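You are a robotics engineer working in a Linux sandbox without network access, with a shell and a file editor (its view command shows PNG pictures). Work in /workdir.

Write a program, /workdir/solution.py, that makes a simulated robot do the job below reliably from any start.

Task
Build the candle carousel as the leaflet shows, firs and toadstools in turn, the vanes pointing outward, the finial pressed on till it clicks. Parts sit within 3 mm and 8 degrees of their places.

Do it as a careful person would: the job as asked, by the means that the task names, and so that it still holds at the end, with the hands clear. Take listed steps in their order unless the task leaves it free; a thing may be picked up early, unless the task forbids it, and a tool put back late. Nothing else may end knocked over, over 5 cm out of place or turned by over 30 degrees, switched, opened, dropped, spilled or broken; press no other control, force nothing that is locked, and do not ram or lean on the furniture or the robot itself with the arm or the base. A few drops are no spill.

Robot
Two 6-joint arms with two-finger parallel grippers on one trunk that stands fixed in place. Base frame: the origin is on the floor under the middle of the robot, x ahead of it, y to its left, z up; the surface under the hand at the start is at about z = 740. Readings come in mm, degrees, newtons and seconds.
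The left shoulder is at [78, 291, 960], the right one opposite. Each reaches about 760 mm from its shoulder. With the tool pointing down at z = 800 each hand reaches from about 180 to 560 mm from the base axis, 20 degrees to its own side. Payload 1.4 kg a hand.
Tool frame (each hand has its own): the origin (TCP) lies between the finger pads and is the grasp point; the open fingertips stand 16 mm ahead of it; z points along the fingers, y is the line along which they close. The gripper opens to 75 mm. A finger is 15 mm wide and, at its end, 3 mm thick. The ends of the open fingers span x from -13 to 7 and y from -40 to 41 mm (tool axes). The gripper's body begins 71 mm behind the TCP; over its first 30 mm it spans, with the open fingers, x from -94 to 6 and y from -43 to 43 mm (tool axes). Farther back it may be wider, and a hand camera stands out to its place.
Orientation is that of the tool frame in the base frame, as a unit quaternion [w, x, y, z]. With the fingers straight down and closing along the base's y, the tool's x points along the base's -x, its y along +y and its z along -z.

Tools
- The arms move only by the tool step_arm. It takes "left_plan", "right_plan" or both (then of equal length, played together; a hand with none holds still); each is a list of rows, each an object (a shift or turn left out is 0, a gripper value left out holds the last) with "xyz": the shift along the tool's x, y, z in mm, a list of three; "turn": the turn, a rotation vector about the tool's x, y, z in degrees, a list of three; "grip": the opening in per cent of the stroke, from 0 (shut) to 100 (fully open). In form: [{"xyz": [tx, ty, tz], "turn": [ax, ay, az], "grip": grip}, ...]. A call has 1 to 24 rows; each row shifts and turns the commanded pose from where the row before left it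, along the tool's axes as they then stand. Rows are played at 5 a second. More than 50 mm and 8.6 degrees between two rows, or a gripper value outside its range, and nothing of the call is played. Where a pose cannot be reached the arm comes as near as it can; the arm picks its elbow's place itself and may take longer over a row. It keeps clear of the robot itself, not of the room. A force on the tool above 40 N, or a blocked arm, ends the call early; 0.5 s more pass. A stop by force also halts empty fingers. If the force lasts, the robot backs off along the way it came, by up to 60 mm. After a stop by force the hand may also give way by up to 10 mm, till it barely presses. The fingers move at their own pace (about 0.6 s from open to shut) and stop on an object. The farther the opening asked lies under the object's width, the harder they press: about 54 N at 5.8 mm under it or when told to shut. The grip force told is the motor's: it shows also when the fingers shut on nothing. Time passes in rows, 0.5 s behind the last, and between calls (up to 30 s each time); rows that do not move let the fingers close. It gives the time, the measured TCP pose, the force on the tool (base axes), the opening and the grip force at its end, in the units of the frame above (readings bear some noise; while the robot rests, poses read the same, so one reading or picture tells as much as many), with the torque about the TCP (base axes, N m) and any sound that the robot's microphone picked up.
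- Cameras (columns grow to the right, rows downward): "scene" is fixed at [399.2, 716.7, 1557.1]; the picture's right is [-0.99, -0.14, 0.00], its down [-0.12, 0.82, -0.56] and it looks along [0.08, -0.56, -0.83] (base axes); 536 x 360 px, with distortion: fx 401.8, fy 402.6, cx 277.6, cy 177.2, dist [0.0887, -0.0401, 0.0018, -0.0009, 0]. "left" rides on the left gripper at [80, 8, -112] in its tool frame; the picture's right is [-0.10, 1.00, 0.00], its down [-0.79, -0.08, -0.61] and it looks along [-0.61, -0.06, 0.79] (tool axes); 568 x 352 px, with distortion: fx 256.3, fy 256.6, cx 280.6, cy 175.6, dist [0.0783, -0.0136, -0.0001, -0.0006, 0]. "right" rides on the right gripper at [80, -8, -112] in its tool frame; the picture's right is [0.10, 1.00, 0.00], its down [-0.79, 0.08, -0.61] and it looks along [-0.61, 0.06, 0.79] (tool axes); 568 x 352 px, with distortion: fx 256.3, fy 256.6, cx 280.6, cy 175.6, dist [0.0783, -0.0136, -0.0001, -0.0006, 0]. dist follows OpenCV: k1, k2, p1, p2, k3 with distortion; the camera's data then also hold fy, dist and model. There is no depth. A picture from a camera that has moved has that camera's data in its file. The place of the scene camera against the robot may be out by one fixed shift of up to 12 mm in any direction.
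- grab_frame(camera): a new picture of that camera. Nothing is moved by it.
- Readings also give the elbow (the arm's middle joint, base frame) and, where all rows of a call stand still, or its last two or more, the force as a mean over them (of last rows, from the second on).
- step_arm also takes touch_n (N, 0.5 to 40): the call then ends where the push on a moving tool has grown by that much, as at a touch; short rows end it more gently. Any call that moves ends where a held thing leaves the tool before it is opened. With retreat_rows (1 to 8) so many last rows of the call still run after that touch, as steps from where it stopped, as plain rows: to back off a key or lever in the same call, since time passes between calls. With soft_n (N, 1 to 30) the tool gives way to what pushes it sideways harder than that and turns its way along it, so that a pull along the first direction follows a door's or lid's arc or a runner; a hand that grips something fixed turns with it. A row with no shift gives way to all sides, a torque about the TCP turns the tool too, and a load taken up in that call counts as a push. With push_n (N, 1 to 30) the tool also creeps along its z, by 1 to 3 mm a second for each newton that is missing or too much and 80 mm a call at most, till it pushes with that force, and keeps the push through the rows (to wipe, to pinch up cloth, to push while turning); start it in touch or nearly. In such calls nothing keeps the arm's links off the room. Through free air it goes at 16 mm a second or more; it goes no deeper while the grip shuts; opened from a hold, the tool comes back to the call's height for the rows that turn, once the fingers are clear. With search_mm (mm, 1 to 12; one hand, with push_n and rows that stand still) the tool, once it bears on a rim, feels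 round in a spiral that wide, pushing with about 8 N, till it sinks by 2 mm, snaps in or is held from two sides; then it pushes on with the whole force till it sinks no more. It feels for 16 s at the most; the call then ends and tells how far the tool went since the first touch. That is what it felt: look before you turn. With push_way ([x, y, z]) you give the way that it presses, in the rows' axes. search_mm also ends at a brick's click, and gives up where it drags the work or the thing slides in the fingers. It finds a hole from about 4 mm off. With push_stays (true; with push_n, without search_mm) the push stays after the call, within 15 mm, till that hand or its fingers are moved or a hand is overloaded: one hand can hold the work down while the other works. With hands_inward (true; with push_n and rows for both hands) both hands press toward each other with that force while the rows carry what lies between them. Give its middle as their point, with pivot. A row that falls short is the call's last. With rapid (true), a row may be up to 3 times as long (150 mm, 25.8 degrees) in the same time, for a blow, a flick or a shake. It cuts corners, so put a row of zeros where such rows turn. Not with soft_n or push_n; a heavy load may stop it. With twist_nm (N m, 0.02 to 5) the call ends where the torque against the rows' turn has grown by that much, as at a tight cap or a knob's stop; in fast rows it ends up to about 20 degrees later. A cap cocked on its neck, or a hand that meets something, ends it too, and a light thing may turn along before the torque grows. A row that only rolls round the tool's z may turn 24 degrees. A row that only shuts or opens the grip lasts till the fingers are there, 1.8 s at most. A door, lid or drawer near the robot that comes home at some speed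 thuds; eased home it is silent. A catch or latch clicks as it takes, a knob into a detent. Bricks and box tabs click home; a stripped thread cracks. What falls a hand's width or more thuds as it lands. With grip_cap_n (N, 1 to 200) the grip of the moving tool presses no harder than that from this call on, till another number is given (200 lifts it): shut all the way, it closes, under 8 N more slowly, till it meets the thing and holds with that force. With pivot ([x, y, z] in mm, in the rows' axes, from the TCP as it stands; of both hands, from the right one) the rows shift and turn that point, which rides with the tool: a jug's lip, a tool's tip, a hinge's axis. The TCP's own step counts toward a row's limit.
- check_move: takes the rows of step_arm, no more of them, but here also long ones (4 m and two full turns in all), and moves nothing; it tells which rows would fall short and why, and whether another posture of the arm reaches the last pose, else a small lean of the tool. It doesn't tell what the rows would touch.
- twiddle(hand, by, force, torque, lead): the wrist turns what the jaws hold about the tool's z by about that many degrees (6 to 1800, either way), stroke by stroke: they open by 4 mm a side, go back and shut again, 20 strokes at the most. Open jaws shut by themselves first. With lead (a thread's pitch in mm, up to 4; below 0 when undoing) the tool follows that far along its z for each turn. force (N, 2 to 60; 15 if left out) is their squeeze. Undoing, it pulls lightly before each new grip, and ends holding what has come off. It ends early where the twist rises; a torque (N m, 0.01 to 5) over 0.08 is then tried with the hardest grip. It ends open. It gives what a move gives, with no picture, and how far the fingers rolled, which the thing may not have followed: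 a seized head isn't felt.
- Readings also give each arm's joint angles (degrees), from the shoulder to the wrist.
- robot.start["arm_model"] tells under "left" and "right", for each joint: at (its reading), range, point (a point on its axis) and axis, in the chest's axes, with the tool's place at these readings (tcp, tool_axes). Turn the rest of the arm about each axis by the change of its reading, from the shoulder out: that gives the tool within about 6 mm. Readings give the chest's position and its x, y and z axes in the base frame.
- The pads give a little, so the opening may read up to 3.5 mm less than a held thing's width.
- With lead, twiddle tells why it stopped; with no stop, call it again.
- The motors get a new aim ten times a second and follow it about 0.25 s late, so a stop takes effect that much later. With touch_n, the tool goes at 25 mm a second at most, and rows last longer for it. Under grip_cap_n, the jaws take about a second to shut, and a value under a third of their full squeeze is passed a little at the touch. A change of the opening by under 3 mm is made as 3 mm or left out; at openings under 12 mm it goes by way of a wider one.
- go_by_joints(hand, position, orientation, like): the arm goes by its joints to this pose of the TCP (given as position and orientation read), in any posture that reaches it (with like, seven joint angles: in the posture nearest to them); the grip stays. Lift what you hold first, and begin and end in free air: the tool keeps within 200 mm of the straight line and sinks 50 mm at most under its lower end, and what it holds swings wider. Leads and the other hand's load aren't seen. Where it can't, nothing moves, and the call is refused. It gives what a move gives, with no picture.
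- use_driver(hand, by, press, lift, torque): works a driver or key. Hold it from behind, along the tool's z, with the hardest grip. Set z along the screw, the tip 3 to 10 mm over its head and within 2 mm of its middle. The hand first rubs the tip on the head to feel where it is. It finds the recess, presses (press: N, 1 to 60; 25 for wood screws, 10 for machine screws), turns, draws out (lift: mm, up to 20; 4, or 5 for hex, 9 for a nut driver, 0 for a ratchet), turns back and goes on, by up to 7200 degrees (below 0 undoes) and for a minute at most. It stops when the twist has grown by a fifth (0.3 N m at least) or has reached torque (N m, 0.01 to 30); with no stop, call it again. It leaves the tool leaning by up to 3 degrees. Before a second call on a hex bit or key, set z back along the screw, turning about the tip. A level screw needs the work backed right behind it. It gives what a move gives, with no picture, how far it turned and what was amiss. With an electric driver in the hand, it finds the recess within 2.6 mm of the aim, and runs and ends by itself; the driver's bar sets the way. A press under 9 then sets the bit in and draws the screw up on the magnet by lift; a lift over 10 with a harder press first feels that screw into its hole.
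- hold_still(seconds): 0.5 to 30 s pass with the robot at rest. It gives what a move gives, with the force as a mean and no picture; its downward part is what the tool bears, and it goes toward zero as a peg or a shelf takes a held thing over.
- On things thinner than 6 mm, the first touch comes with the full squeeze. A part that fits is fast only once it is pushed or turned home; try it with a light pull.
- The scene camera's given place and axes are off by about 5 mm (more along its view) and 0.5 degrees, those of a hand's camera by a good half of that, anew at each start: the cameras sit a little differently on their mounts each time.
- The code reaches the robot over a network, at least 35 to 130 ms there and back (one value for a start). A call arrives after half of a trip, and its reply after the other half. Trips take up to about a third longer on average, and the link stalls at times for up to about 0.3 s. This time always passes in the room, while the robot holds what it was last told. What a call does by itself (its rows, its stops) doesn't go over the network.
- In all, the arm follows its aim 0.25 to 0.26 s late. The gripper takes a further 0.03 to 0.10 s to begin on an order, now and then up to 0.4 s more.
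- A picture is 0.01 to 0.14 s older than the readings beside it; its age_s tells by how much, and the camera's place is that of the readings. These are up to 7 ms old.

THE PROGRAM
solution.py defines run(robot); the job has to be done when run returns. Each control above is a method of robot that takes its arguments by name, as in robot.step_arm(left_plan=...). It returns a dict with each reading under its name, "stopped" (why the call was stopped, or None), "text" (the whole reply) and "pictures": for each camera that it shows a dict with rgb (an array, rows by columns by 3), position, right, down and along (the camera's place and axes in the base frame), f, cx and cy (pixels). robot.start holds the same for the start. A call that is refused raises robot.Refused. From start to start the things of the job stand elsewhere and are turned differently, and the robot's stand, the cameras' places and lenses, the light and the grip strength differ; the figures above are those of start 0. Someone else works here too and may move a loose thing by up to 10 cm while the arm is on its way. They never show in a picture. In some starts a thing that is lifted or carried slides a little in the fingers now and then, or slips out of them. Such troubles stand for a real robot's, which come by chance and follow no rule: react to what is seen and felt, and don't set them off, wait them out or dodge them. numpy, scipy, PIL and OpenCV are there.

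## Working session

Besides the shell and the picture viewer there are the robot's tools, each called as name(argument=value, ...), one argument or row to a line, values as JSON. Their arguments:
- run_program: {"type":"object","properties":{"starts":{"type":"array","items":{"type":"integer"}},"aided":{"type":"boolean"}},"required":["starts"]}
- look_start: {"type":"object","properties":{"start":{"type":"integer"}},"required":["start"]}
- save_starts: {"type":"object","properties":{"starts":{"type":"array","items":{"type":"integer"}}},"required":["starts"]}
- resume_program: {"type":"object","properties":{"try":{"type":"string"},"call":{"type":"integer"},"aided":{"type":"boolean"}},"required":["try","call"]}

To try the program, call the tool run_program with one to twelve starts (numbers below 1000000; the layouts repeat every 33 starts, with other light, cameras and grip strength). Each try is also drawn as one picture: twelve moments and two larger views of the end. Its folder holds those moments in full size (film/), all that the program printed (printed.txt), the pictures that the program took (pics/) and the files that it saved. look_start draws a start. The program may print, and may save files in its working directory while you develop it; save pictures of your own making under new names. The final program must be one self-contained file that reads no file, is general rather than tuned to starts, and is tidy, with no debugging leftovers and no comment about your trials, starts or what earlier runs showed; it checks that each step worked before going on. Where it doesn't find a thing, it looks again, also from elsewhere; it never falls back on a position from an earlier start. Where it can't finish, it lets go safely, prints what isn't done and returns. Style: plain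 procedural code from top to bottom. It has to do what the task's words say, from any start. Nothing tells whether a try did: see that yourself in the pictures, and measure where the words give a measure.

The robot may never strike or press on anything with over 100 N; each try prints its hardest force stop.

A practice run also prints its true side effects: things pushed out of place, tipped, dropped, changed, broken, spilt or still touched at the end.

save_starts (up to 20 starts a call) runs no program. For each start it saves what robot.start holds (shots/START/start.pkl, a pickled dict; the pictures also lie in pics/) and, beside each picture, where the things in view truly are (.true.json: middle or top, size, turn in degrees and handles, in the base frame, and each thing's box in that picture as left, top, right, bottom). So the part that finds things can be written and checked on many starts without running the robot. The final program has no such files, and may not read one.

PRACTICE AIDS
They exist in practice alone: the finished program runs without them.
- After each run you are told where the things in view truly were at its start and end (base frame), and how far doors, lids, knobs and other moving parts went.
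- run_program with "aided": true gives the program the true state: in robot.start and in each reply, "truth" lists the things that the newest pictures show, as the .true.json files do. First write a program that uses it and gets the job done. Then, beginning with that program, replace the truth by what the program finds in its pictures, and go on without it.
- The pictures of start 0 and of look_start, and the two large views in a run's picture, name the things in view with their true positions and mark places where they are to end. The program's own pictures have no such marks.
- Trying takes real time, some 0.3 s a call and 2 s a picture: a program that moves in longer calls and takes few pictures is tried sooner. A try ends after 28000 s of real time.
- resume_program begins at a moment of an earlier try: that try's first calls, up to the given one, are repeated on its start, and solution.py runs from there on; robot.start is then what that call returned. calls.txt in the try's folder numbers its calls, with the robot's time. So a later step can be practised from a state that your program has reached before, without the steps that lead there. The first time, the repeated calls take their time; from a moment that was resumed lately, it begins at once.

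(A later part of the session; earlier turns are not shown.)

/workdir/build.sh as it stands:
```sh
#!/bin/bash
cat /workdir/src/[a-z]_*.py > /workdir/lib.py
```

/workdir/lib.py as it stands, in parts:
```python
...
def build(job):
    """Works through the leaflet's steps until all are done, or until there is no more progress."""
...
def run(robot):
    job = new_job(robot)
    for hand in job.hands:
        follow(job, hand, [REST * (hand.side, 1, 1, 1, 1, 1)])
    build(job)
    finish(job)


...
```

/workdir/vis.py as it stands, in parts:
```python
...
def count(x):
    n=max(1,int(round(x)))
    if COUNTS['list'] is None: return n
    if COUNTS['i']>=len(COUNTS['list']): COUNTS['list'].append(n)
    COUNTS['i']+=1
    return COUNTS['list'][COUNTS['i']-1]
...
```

```bash
cd /workdir && cat > make.py <<'E'
"""lib.py without its development lines -> final.py, with a few checks."""
import ast,re,subprocess,builtins
subprocess.run('./build.sh')
text=''.join(l for l in open('lib.py') if '#DEV' not in l).rstrip()+'\n'
open('final.py','w').write(text)
tree=ast.parse(text)
print(len(text.splitlines()),'lines;',sum(len(l)>120 for l in text.splitlines()),'over 120')
names=[n.id for n in ast.walk(tree) if isinstance(n,ast.Name) and isinstance(n.ctx,ast.Load)]
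top=[n.name for n in tree.body if isinstance(n,(ast.FunctionDef,ast.ClassDef))]+[t.id for n in tree.body if isinstance(n,ast.Assign) for x in n.targets for t in ast.walk(x) if isinstance(t,ast.Name) and isinstance(t.ctx,ast.Store)]
print('unused top:',[n for n in top if n not in names and n!='run'],'twice:',{n for n in top if top.count(n)>1})
for f in tree.body:
    if isinstance(f,ast.FunctionDef):
        st={n.id for n in ast.walk(f) if isinstance(n,ast.Name) and isinstance(n.ctx,ast.Store)}|{a.arg for n in ast.walk(f) if isinstance(n,ast.arguments) for a in n.args+([n.vararg] if n.vararg else [])}|{n.name for n in ast.walk(f) if isinstance(n,(ast.FunctionDef,ast.ExceptHandler)) and n is not f and n.name}
        ld={n.id for n in ast.walk(f) if isinstance(n,ast.Name) and isinstance(n.ctx,ast.Load)}
        if st-ld-{'_'}: print(f.name,'unused',st-ld-{'_'})
        bad=ld-st-set(top)-set(dir(builtins))-{'np','cv2','ConvexHull','cKDTree','Rotation'}
        if bad: print(f.name,'UNDEFINED',bad)
attrs={n.attr for n in ast.walk(tree) if isinstance(n,ast.Attribute) and isinstance(n.ctx,ast.Load)}
print('unread fields:',{k.arg for n in ast.walk(tree) if isinstance(n,ast.Call) and getattr(n.func,'id','') in ('Bag','node') for k in n.keywords if k.arg and k.arg not in attrs})
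E
python3 make.py; cat src/c_vision.py; sed -n '1,200p' src/g_find.py
```

```text
2850 lines; 29 over 120
unused top: [] twice: set()
shape UNDEFINED {'flat'}
node UNDEFINED {'more'}
unread fields: {'index'}


# ---------------------------------------------------------------- matching shapes with pictures
# A node is a pose relative to its parent (or to the kit), with or without a shape.

def node(T, parent=None, shape=None, **more):
    return Bag(T=np.array(T, float), parent=parent, shape=shape, **more)


def world(n):
    return n.T if n.parent is None else world(n.parent) @ n.T


def set_world(n, T):
    n.T = T if n.parent is None else inv(world(n.parent)) @ T


def lineage(n):
    return [] if n is None else [id(n)] + lineage(n.parent)


def project(view, points):
    """Pixels of points that are given in the camera's frame."""
    xy = np.clip(points[..., :2] / np.maximum(points[..., 2:], 1), -1.6, 1.6)
    x, y = xy[..., 0], xy[..., 1]
    k1, k2, p1, p2 = view.distortion[:4]
    r = np.minimum(x * x + y * y, 2.6)
    gain = 1 + k1 * r + k2 * r * r
    return np.stack([x * gain + 2 * p1 * x * y + p2 * (r + 2 * x * x),
                     y * gain + p1 * (r + 2 * y * y) + 2 * p2 * x * y], -1) * view.focal + view.centre


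def pixels(view, points):
    return project(view, apply(inv(world(view.camera)), points))


def in_picture(view, uv, margin=4):
    return ((uv > margin) & (uv < view.size - 1 - margin)).all(-1)


def rays(view, uv):
    matrix = np.r_[np.c_[np.diag(view.focal), view.centre], [UP]]
    xy = cv2.undistortPoints(np.array(uv, float).reshape(-1, 1, 2), matrix, view.distortion)[:, 0]
    return unit(np.c_[xy, np.ones(len(xy))]) @ world(view.camera)[:3, :3].T


def eye(view):
    return world(view.camera)[:3, 3]


def sample(image, uv):
    return cv2.remap(image, uv.astype(np.float32), None, cv2.INTER_LINEAR, borderMode=cv2.BORDER_REPLICATE)


def hidden(origin, points, body, grow):
    """Which of the points a body, grown by so much, hides from the origin."""
    back = inv(world(body))
    origin = apply(back, origin)
    ways = apply(back, points) - origin
    lengths, ways = norm(ways), unit(ways)
    middles, radii = body.shape.middles - origin, body.shape.radii + grow
    along = ways @ middles.T
    ray, solid = np.nonzero(((middles ** 2).sum(1) - along ** 2 < radii ** 2) & (along - radii < lengths[:, None]))
    planes = body.shape.planes[solid]
    slope = np.einsum('nfj,nj->nf', planes[..., :3], ways[ray])
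    meet = (grow - planes[..., :3] @ origin - planes[..., 3]) / np.where(abs(slope) < 1e-9, 1e-9, slope)
    enter, leave = np.where(slope < 0, meet, 0).max(1), np.where(slope < 0, 1e9, meet).min(1)
    result = np.zeros(len(points), bool)
    result[ray[(enter > 0) & (enter < leave) & (enter < lengths[ray] - 0.2 - 4 * max(grow, 0))]] = True
    return result


def in_sight(origin, points, bodies, own=None):
    seen = np.ones(len(points), bool)
    ways = unit(points - origin)
    for body in bodies:
        middle = apply(world(body), body.shape.middle) - origin
        near = seen & (middle @ middle - (ways @ middle) ** 2 < (body.shape.radius + 3) ** 2)
        if near.any():
            seen[near] = ~hidden(origin, points[near], body, -0.15 if body is own else getattr(body, 'doubt', 0.3))
    return seen


def contour(view, body, scene, spacing=2.0):
    """The visible edge samples of a body in a view, about so many pixels apart."""
    edges = body.shape.edges
    to_camera = inv(world(view.camera)) @ world(body)
    to_eye = unit(inv(to_camera)[:3, 3] - edges[:, :3])
    left, right = (to_eye * edges[:, 6:9]).sum(1), (to_eye * edges[:, 9:12]).sum(1)
    index = np.nonzero(((left > 0) != (right > 0)) | ((edges[:, 14] > 0) & (left > 0.12) & (right > 0.12)))[0]
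    points = apply(to_camera, edges[index, :3])
    uv = project(view, points)
    tangent = 5 * (project(view, points + 0.2 * edges[index, 3:6] @ to_camera[:3, :3].T) - uv)
    usable = (points[:, 2] > 15) & in_picture(view, uv)
    run = np.cumsum(np.minimum(norm(tangent) * edges[index, 15] * usable, spacing)) / spacing
    usable &= np.diff(np.floor(np.r_[0, run + 1e-6])) > 0
    usable[usable] = in_sight(eye(view), apply(world(body), edges[index[usable], :3]), [*view.blockers, *scene], body)
    index, tangent = index[usable], unit(tangent[usable])
    return Bag(view=view, body=body, index=index, points=edges[index, :3], uv=uv[usable],
               normal=np.c_[-tangent[:, 1], tangent[:, 0]],
               left=np.where(left[index] > 0, edges[index, 12], ANY).astype(int),
               right=np.where(right[index] > 0, edges[index, 13], ANY).astype(int))


def nearby_edges(line, reach):
    """The likeliest picture edges across each sample of a contour: offsets in pixels, and scores from 0 to 1."""
    view, normal = line.view, line.normal[:, None]
    steps = np.arange(-reach - 2, reach + 2.01, 0.5)
    across = line.uv[:, None] + normal * steps[:, None]
    colours = sum(sample(view.image, across + k * normal[..., ::-1] * (1, -1)) for k in (-1, 0, 1)) / 3
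    change = colours[:, 5:-3] - colours[:, 3:-5]
    grey = change.mean(2)
    slope = np.sqrt(grey ** 2 + 3 * ((change - grey[..., None]) ** 2).sum(2))
    before, here, after = slope[:, :-2], slope[:, 1:-1], slope[:, 2:]
    contrast = here / (0.06 * colours[:, 5:-5].mean(2) + 3)
    scores = np.where((here >= before) & (here > after), contrast ** 2 / (1 + contrast ** 2), 0)
    if view.likeness is not None:
        for material, side in ((line.left, -1), (line.right, 1)):
            u, v = np.clip(np.round(across[:, 5:-5] + side * 1.8 * normal).astype(int), 0, view.size - 1).T
            scores = scores * (0.3 + 0.7 / 255 * view.likeness[material, v, u].T)
    offsets = steps[5:-5] + 0.25 * (before - after) / np.minimum(before - 2 * here + after, -1e-6)
    best = np.argsort(-scores, axis=1)[:, :4]
    return np.take_along_axis(offsets, best, 1), np.take_along_axis(scores, best, 1)


def spread(shift, tilt, T=np.eye(4)):
    """The covariance of a pose that is known within so many mm and degrees along the axes of T."""
    axes = np.kron(np.eye(2), T[:3, :3])
    return axes @ np.diag(np.r_[shift * np.ones(3), tilt * np.ones(3)] ** 2) @ axes.T


def loose(n, covariance, pivot=(0, 0, 0)):
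    """Lets a fit move a node from where it is now."""
    return Bag(node=n, weight=np.linalg.inv(covariance), pivot=pivot, prior=n.T.copy())


def fit(pairs, unknowns, scene, widths=(4, 2, 1.2), noise=1.5):
    """Moves the loose nodes until the edges of the (view, body) pairs lie on those of the pictures.

    The widths say how many pixels off the edges may be in each round. Returns the contours, each with how well
    its samples match, and the weight matrix of the result.
    """
    slots = {id(u.node): slice(6 * k, 6 * k + 6) for k, u in enumerate(unknowns)}
    size = 6 * len(unknowns)
    for width in widths:
        lines = [contour(view, body, scene, 2 if width < 2.5 else 3) for view, body in pairs]
        lines = [line for line in lines if len(line.uv) > 2]
        for line in lines:
            line.offsets, line.scores = nearby_edges(line, int(np.ceil(2 * width + 1)))
        for sigma in width * np.array([1, 1, 0.8, 0.65]):
            weight, pull = np.zeros((size, size)), np.zeros(size)
            pivots = {id(u.node): apply(world(u.node), u.pivot) for u in unknowns}
            for u in unknowns:
                slot = slots[id(u.node)]
                weight[slot, slot] = u.weight
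                pull[slot] = u.weight @ offset(world(u.node), world(node(u.prior, u.node.parent)), u.pivot)
            for line in lines:
                camera, places = world(line.view.camera), apply(world(line.body), line.points)
                seen = apply(inv(camera), places)
                misses = line.offsets - ((project(line.view, seen) - line.uv) * line.normal).sum(1)[:, None]
                odds = line.scores * np.exp(-0.5 * (misses / sigma) ** 2)
                line.match = odds.max(1)
                odds /= odds.sum(1, keepdims=True) + 0.15
                line.trust = odds.sum(1) / (noise * max(1, 0.7 * sigma)) ** 2
                line.miss = (odds * misses).sum(1) / (odds.sum(1) + 1e-9)
                gain = line.normal * line.view.focal / seen[:, 2:]
                line.way = np.c_[gain, -(gain * seen[:, :2]).sum(1) / seen[:, 2]] @ camera[:3, :3].T
                line.slopes = np.zeros((len(places), size))
                moving = lineage(line.body)
                for key in (set(moving) ^ set(lineage(line.view.camera))) & set(slots):
                    slope = np.c_[line.way, np.radians(np.cross(places - pivots[key], line.way))]
                    line.slopes[:, slots[key]] = slope if key in moving else -slope
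                weight += line.slopes.T * line.trust @ line.slopes
                pull += line.slopes.T * line.trust @ line.miss
            step = np.linalg.solve(weight, pull) if size else pull
            for u in sorted(unknowns, key=lambda u: -len(lineage(u.node))):
                set_world(u.node, nudged(world(u.node), step[slots[id(u.node)]], u.pivot))
    return lines, weight


def agreement(lines, body=None):
    """How well the contours (of one body) match their pictures, from 0 to 1, and how many samples say so."""
    match = np.concatenate([[]] + [line.match for line in lines if body is None or line.body is body])
    return match.sum() / max(len(match), 1), len(match)


# ---------------------------------------------------------------- finding the parts
# Each kind has a mark: a patch of colour with its area in mm2, the point on the part that it stands for, and how far
# that point may be from the patch's middle. The rests are the part's own directions that are up as it stands or lies.

def mark(material, areas, point, slack, *rests):
    return Bag(material=material, areas=areas, point=np.array(point, float), slack=slack, rests=unit([UP, *rests]))


MARKS = dict(turntable=mark(BRIGHT, (1200, 8500), (0, 0, 33.8), 14, UP, (5, 0, 9), (5, 0, 9), (9, 0, -4)),
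             beam=mark(RED, (500, 5000), (0, 0, 4.5), 24, UP, UP, (0, 5, 8), Y),
             hub=mark(RED, (150, 1500), (0, 0, 18), 22, UP, (5, 0, 9), (5, 0, 9), (6, 0, -8)),
             candle=mark(RED, (100, 1200), (0, 0, 32), 5, X),
             toadstool=mark(RED, (100, 750), (0, 0, 32.5), 3, (4, 0, 1), (1, 0, -1)),
             fir=mark(GREEN, (100, 1000), (0, 0, 31), 3, (5, 0, -1), (3, 0, 1)),
             finial=mark(GOLD, (120, 600), (0, 0, BALL), 3),
             vane=mark(RED, (8, 190), apply(BLADE, (56, 0, 0)), 2, (8, -95, 31), (8, -95, 31), (15, -99, 0),
                       (-7, -45, 89), (-25, -60, 76), (-10, 41, -91), (8, 94, -33), (15, 99, 0)),
             pillar=mark(WOOD, (300, 2600), (0, 0, 60), 12, X))
HOMES = dict(candle=CANDLE_RACK, pillar=PILLAR_RACK)
SURE, LIKELY = 0.58, 0.44
FLIPPED_VANE, FLIPPED_BEAM = BLADE @ spin(180, X) @ inv(BLADE), at(0, 0, 9) @ spin(180, X)


def on_table(points):
    """Whether points are where a part may be."""
    return ((points > (-290, -560, TABLE_Z - 6)) & (points < (220, 560, 135))).all(-1)


def blobs(job, view, key):
    """The rays to the patches in a view that may be a mark, and the patches' solid angles."""
    mask = (view.likeness[key.material] > 110) & ~mask_of(view, view.blockers[:3] + job.parts, 5)
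    count, labels, stats, middles = cv2.connectedComponentsWithStats(np.uint8(mask))
    vivid = np.bincount(labels[view.likeness[key.material] > 200], minlength=count) > 1
    ways = rays(view, np.nan_to_num(middles))
    sizes = stats[:, 4] * (ways @ world(view.camera)[:3, 2]) ** 3 / view.focal.prod()
    reach = (eye(view)[2] - 25) / np.maximum(-ways[:, 2], 0.01)
    keep = (on_table(eye(view) + reach[:, None] * ways) & vivid & (reach < 700)
            & (sizes * reach ** 2 > 0.7 * key.areas[0]) & (sizes * reach ** 2 < 2 * key.areas[1]))
    return ways[keep], sizes[keep]


def anchors(job, views, key):
    """Places where rays to a mark's colour meet, those that the most views agree on first."""
    found = [blobs(job, view, key) for view in views]
    ways, sizes = (np.concatenate(column) for column in zip(*found))
    owner = np.repeat(np.arange(len(views)), [len(size) for _, size in found])
    eyes = np.array([eye(view) for view in views])[owner]
    i, j = np.nonzero((owner[:, None] < owner) & (ways @ ways.T < np.cos(np.radians(7))))
    across = np.cross(ways[i], ways[j])
    reach = (np.cross(eyes[j] - eyes[i], ways[j]) * across).sum(1) / (across ** 2).sum(1)
    points = eyes[i] + reach[:, None] * ways[i]
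    points = points[on_table(points) & (abs(((eyes[j] - eyes[i]) * unit(across)).sum(1)) < 1.5 * key.slack + 1)]
    reach = points @ ways.T - (eyes * ways).sum(1)
    misses = norm(points[:, None] - eyes - reach[..., None] * ways)
    fitting = (reach > 30) & (sizes * reach ** 2 > key.areas[0]) & (sizes * reach ** 2 < key.areas[1])
    votes = fitting * np.maximum(0, 1 - (misses / (2 * key.slack + 1.5)) ** 2)
    places = []
    while len(points) and len(places) < 40 and votes.sum(1).max() > 1.2:
        best = votes.sum(1).argmax()
        flats = votes[best, :, None, None] * (np.eye(3) - ways[:, :, None] * ways[:, None])
        place = np.linalg.solve(flats.sum(0), np.einsum('nij,nj->i', flats, eyes))
        witnesses = len(views_of(job, views, place, len(views)))
        if witnesses > 1 and on_table(place) and job.leaflet.query(place)[0] > 12:
            places.append((votes[best].sum() / (witnesses + 3), place))
        votes *= np.where(votes[best] > 0, 0.6, 1) * (norm(points - points[best]) > 1.2 * key.slack + 8)[:, None]
    return [place for _, place in sorted(places, key=lambda entry: -entry[0])]


def ridge_maps(view):
    """For eight directions, how near each pixel is to a picture edge that faces that way, from 0 to 255."""
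    if view.ridges is None:
        grey = view.image.mean(2, keepdims=True)
        mixed = np.concatenate([grey, np.sqrt(3) * (view.image - grey)], 2) / np.float32(1)
        dx, dy = (cv2.Sobel(mixed.astype(np.float32), -1, k, 1 - k, scale=1 / 8) for k in (1, 0))
        xx, xy, yy = (dx * dx).sum(2), (dx * dy).sum(2), (dy * dy).sum(2)
        contrast = (xx + yy) / (0.06 * grey[..., 0] + 3) ** 2
        facing = np.arctan2(2 * xy, xx - yy)
        maps = [contrast / (1 + contrast) * ramp(np.cos(facing - k * np.pi / 4), 0.3, 0.85) for k in range(8)]
        view.ridges = np.array([cv2.GaussianBlur(cv2.dilate(np.uint8(255 * m), None), (0, 0), 1) for m in maps])
    return view.ridges


def explained(job, view):
    """The pixels of a view that show a gripper or an edge of a known thing."""
    mask = np.zeros(view.rgb.shape[:2], np.uint8)
    for body in scene(job):
        u, v = contour(view, body, [body], 1).uv.round().astype(int).T
        mask[v, u] = 1
    return (cv2.dilate(mask, np.ones((5, 5), np.uint8)) > 0) | mask_of(view, view.blockers)


def rate(views, body, poses, count):
    """A quick score for many poses of a shape, from about so many of its edge samples in each view."""
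    total, weight = np.zeros(len(poses)), np.full(len(poses), 1e-6)
    for view in views:
        ridges, to_camera = ridge_maps(view), inv(world(view.camera)) @ poses
        edges = body.edges[RANDOM.permutation(len(body.edges))]
        eyes = inv(to_camera)[:, :3, 3]

        def showing(rows, origins):
            left, right = (origins @ n.T > (n * rows[:, :3]).sum(1) for n in (rows[:, 6:9], rows[:, 9:12]))
            return left, right, (left != right) | (left & (rows[:, 14] > 0))

        edges = edges[:int(count / showing(edges, eyes[:8])[2].mean())]
        left, right, shows = showing(edges, eyes)
        pose, row = np.nonzero(shows)
        R = to_camera[pose, :3, :3]
        points = np.einsum('nij,nj->ni', R, edges[row, :3]) + to_camera[pose, :3, 3]
        uv = project(view, points)
        tangent = np.einsum('nij,nj->ni', R, edges[row, 3:6])
        tangent = tangent[:, :2] - tangent[:, 2:] * points[:, :2] / points[:, 2:]
        normal = unit(tangent)[:, ::-1] * (-1, 1)
        (u, v), (ul, vl), (ur, vr) = (np.clip(uv + k * normal + 0.5, 0, view.size - 1).astype(int).T for k in (0, -2, 2))
        colour = np.minimum(view.likeness[np.where(left[pose, row], edges[row, 12], ANY).astype(int), vl, ul],
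                            view.likeness[np.where(right[pose, row], edges[row, 13], ANY).astype(int), vr, ur]) / 255
        ridge = ridges[np.round(np.arctan2(normal[:, 1], normal[:, 0]) * 8 / np.pi).astype(int) % 8, v, u] / 255
        length, seen = norm(tangent) * edges[row, 15], in_picture(view, uv) & ~view.covered[v, u]
        total += np.bincount(pose, length * np.where(seen, (0.2 + 0.8 * colour) * (0.3 + 0.7 * ridge), 0.3), len(poses))
        weight += np.bincount(pose, length, len(poses))
    return total / weight


def ground_gap(body, poses):
    """How high above the mat or the table a shape's lowest point is."""
    points = apply(poses, body.corners[::1 + len(body.corners) // 60])
    return (points[..., 2] - floor_height(points)).min(-1)


def likely_poses(views, kind, place, slack):
    """The best few poses of a kind with its mark near a place or, with more slack than the mark's, its middle."""
    key, body = MARKS[kind], SHAPES[kind]
    count = 20000 if slack > key.slack and kind == 'vane' else 6000 if kind == 'vane' or slack > 10 else 1200
    ups = key.rests[RANDOM.integers(len(key.rests), size=count)]
    wobble = RANDOM.normal(size=(count, 3)) * RANDOM.choice([1, 1, 8, 8, 25], (count, 1)) * (kind != 'finial')
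    poses = (frame(place + RANDOM.normal(size=(count, 3)) * slack * (0.6 if slack > 10 else 0.4))
             @ spin(RANDOM.uniform(0, 360, count)) @ turn(wobble) @ tilt(ups, UP)
             @ frame(-(body.middle if slack > key.slack else key.point)))
    if slack > 10:
        poses[:, 2, 3] -= ground_gap(body, poses)
    return narrowed(views, kind, poses, slack, grounded=True)


def narrowed(views, kind, poses, slack, grounded):
    """The best few distinct ones of many poses of a kind, by a search that narrows round by round."""
    key, body = MARKS[kind], SHAPES[kind]
    for keep, samples, size in ((150, 20, 1), (60, 40, 0.6), (30, 70, 0.35), (30, 120, 0)):
        gaps = ground_gap(body, poses)
        poses, gaps = poses[gaps > -6], gaps[gaps > -6]
        if not len(poses):
            return []
        scores = rate(views, body, poses, samples) - 0.04 * grounded * ramp(abs(gaps), 2, 8)
        poses = poses[np.argsort(-scores)[:keep]]
        if size:
            steps = RANDOM.normal(size=(9, len(poses), 6)) * size * np.repeat([1 + slack / 8, 6 * (kind != 'finial')], 3)
            poses = np.r_[poses, nudged(poses, steps, key.point).reshape(-1, 4, 4)]
    distinct = []
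    for pose in poses:
        if all(difference(kind, pose, known) > 7 for known in distinct):
            distinct.append(pose)
    return distinct[:3]


def difference(kind, a, b):
    """How far apart two poses of a part are, in mm, leaving out turns that don't change its form."""
    points = dict(vane=[(0, 0, 0), (70, 0, 20)], beam=[(-80, 0, 4.5), (80, 0, 4.5)], finial=[(0, 0, BALL)])
    points = np.array(points.get(kind, [(0, 0, 0), 2 * SHAPES[kind].middle * UP]), float)
    return min(norm(apply(a, points) - apply(b, points[::way])).max() for way in ((1, -1) if kind == 'beam' else (1,)))


def views_of(job, views, place, most, own=None):
    """The nearest views that have a place in sight."""
    def sees(view):
        seen = apply(inv(world(view.camera)), place + ring(10, 4, 6))
        bodies = [*view.blockers, *[body for body in scene(job) if body is not own]]
        return (seen[:, 2].min() > 30 and in_picture(view, project(view, seen)).all()
                and in_sight(eye(view), place + ring(10, 4, 6), bodies).sum() > 1)

    return sorted(filter(sees, views), key=lambda view: norm(eye(view) - place))[:most]


def new_part(kind, T):
    return node(T, shape=SHAPES[kind], kind=kind, steady=False, seat=None, hole_seen=False, studied=False)


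def refine(job, part, views, doubt, widths):
    """Fits a part to views. Returns how well it matches them, leaving out the worst view of every three."""
    bodies = [body for body in scene(job) if body is not part] + [part]
    lines = fit([(view, part) for view in views], [loose(part, doubt, MARKS[part.kind].point)], bodies, widths)[0]
    return agreement(sorted(lines, key=lambda line: line.match.mean())[len(lines) // 3:])[0]


def levelled(kind, pose):
    """The nearest upright pose of a part, with its mark in the same place."""
    way = unit(np.cross(pose[:3, 2], UP))
    return nudged(pose, np.r_[0, 0, 0, way * angle(pose[:3, 2], UP)], MARKS[kind].point)


def is_possible(job, part):
```

```bash
cd /workdir && grep -n "line\.\(trust\|miss\|way\|slopes\)" src/*.py | grep -v c_vision | head -3; for f in src/*.py; do grep -v '#DEV' $f | awk -v f=$(basename $f .py) 'length>120{print f": "$0}'; done
```

```text
a_base:             edges.append(np.c_[ring(r0, count, z0), ring(1, count, 0, 90), normals(k, count), normals(k - 1, count), rest])
a_base:             edges.append(edge(here[i - 1, k], here[i, k], (faces[i, k - 1], faces[i, k]), (material, material), 0, step))
b_models:         placed(prism(rectangle(28, 200), 0, 10), at(-163.3, 0)), placed(lathe([(2.5, 0), (2.5, 12)], WOOD), at(-153.3, -190)),
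e_move:     return GRIPPER[::stride, :3] + np.multiply.outer(gap, GRIPPER[::stride, 3:] / 2 * Y), 1.5 + norm(GRIPPER[::stride, :3]) / 16
e_move:                                            orientation=np.roll(Rotation.from_matrix(pose[:3, :3]).as_quat(), 1).tolist()))
e_move:     poses += [at(0, 0, 20) @ tool @ at(0, 0, -60), frame(40 * outward + 60 * UP) @ tool, frame(50 * outward + 10 * UP) @ tool]
e_move:     path = hand.aim + np.linspace(0, 1, rows + 1)[1:, None] * (joints_for(hand, at(0, 0, -depth) @ tool_pose(hand)) - hand.q)
f_look:             plain * (1 - ramp(g - b, 0.1, 0.3)), gold, anything, anything, pale, pale * ramp(g - np.median(g[g > 3.5]), 0, 0.2))
f_look:     return Bag(hand=hand, tool=tool, camera=node(hand.mount, tool), rgb=picture['rgb'], likeness=None, ridges=None, marks=[],
f_look:                size=np.array(picture['rgb'].shape[1::-1]), focal=np.array([picture['f'], picture.get('fy', picture['f'])]),
f_look:         fits.append(Bag(match=match * (count > 80), count=count, T=view.tool.T, weight=weight, news=weight - unknown.weight))
f_look:     job = Bag(robot=robot, kit=node(np.eye(4), shape=KIT), parts=[], last_seen=None, surveys=0, setbacks=0, early_picks=0,
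g_find:         (u, v), (ul, vl), (ur, vr) = (np.clip(uv + k * normal + 0.5, 0, view.size - 1).astype(int).T for k in (0, -2, 2))
g_find:             steps = RANDOM.normal(size=(9, len(poses), 6)) * size * np.repeat([1 + slack / 8, 6 * (kind != 'finial')], 3)
h_plan:     + both_ways(BLADE @ at(30, 0) @ spin(90, X), 2, 5, (8, 12)) + both_ways(BLADE @ at(58, 0) @ spin(90, X), 2, 7, (8, 13, 18))
h_plan: AXLES = dict(turntable=GRASPS['turntable'], hub=grasps_at('hub', [(at(0, 0, 35), 11.2, 0, (9,)), (at(0, 0, 44), 5.2, 3, (10,))]))
h_plan:         spare[some] = np.minimum(spare[some], (giver.query(points, distance_upper_bound=40)[0] - 2 * needs + 1.5).min(1, initial=10))
h_plan:     return [new_pick(hand, part, around, spins[best[k]] @ grasps.T[k], grasps.width[k], k, costs[k] + grasps.cost[k] / 2)
h_plan:     T = (RANDOM.choice(SYMMETRY[part.kind], count) @ places @ turn(skews) @ pointing(0, RANDOM.uniform(-180, 180, count))
h_plan:     costs = (costs + 0.35 * norm(skews) + shallow)[some] + np.where((spans > 0) & (excess < 16), 0.3 * abs(excess), np.inf)
i_track:                 [*[loose(view.tool, view.doubt) for view in views], *map(swaying, parts), *unknowns], scene(job), widths)[0]
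i_track:     cost = (60 * abs(poses.ways @ theirs) - 15 * abs(poses.ways @ tool[:3, 1]) + 0.2 * poses.distance + 20 * poses.across
i_track:             match, count = agreement(fit([(view, trial)], [loose(trial, spread(1.5, 2))], [*others, trial], (3, 1.5))[0])
j_steps:     """Puts the held part on a free bit of the mat, well away from the carousel and as nearly at rest as the hand can."""
j_steps:               + np.maximum(0, abs(middles[:, :2] + (80, 0)) - (95, 355)).sum(1) + norm(middles - world(part)[:3, 3]) / 25)
j_steps:     """Brings the held part to a height right over its goal: it comes down again and again, aiming off by its last miss."""
j_steps:     """Checks that a part which was let go sits on its seat, in doubt from other sides too. If not, it counts as loose."""
j_steps:             match, count = presence(job, part, views + [view for hand in hands for view in look_at_part(job, hand, part)])
j_steps:     finial.parent.T = at(0, 0, finial.parent.T[2, 3]) @ tilt(finial.parent.T[:3, 2], UP) @ frame(R=finial.parent.T[:3, :3])
```

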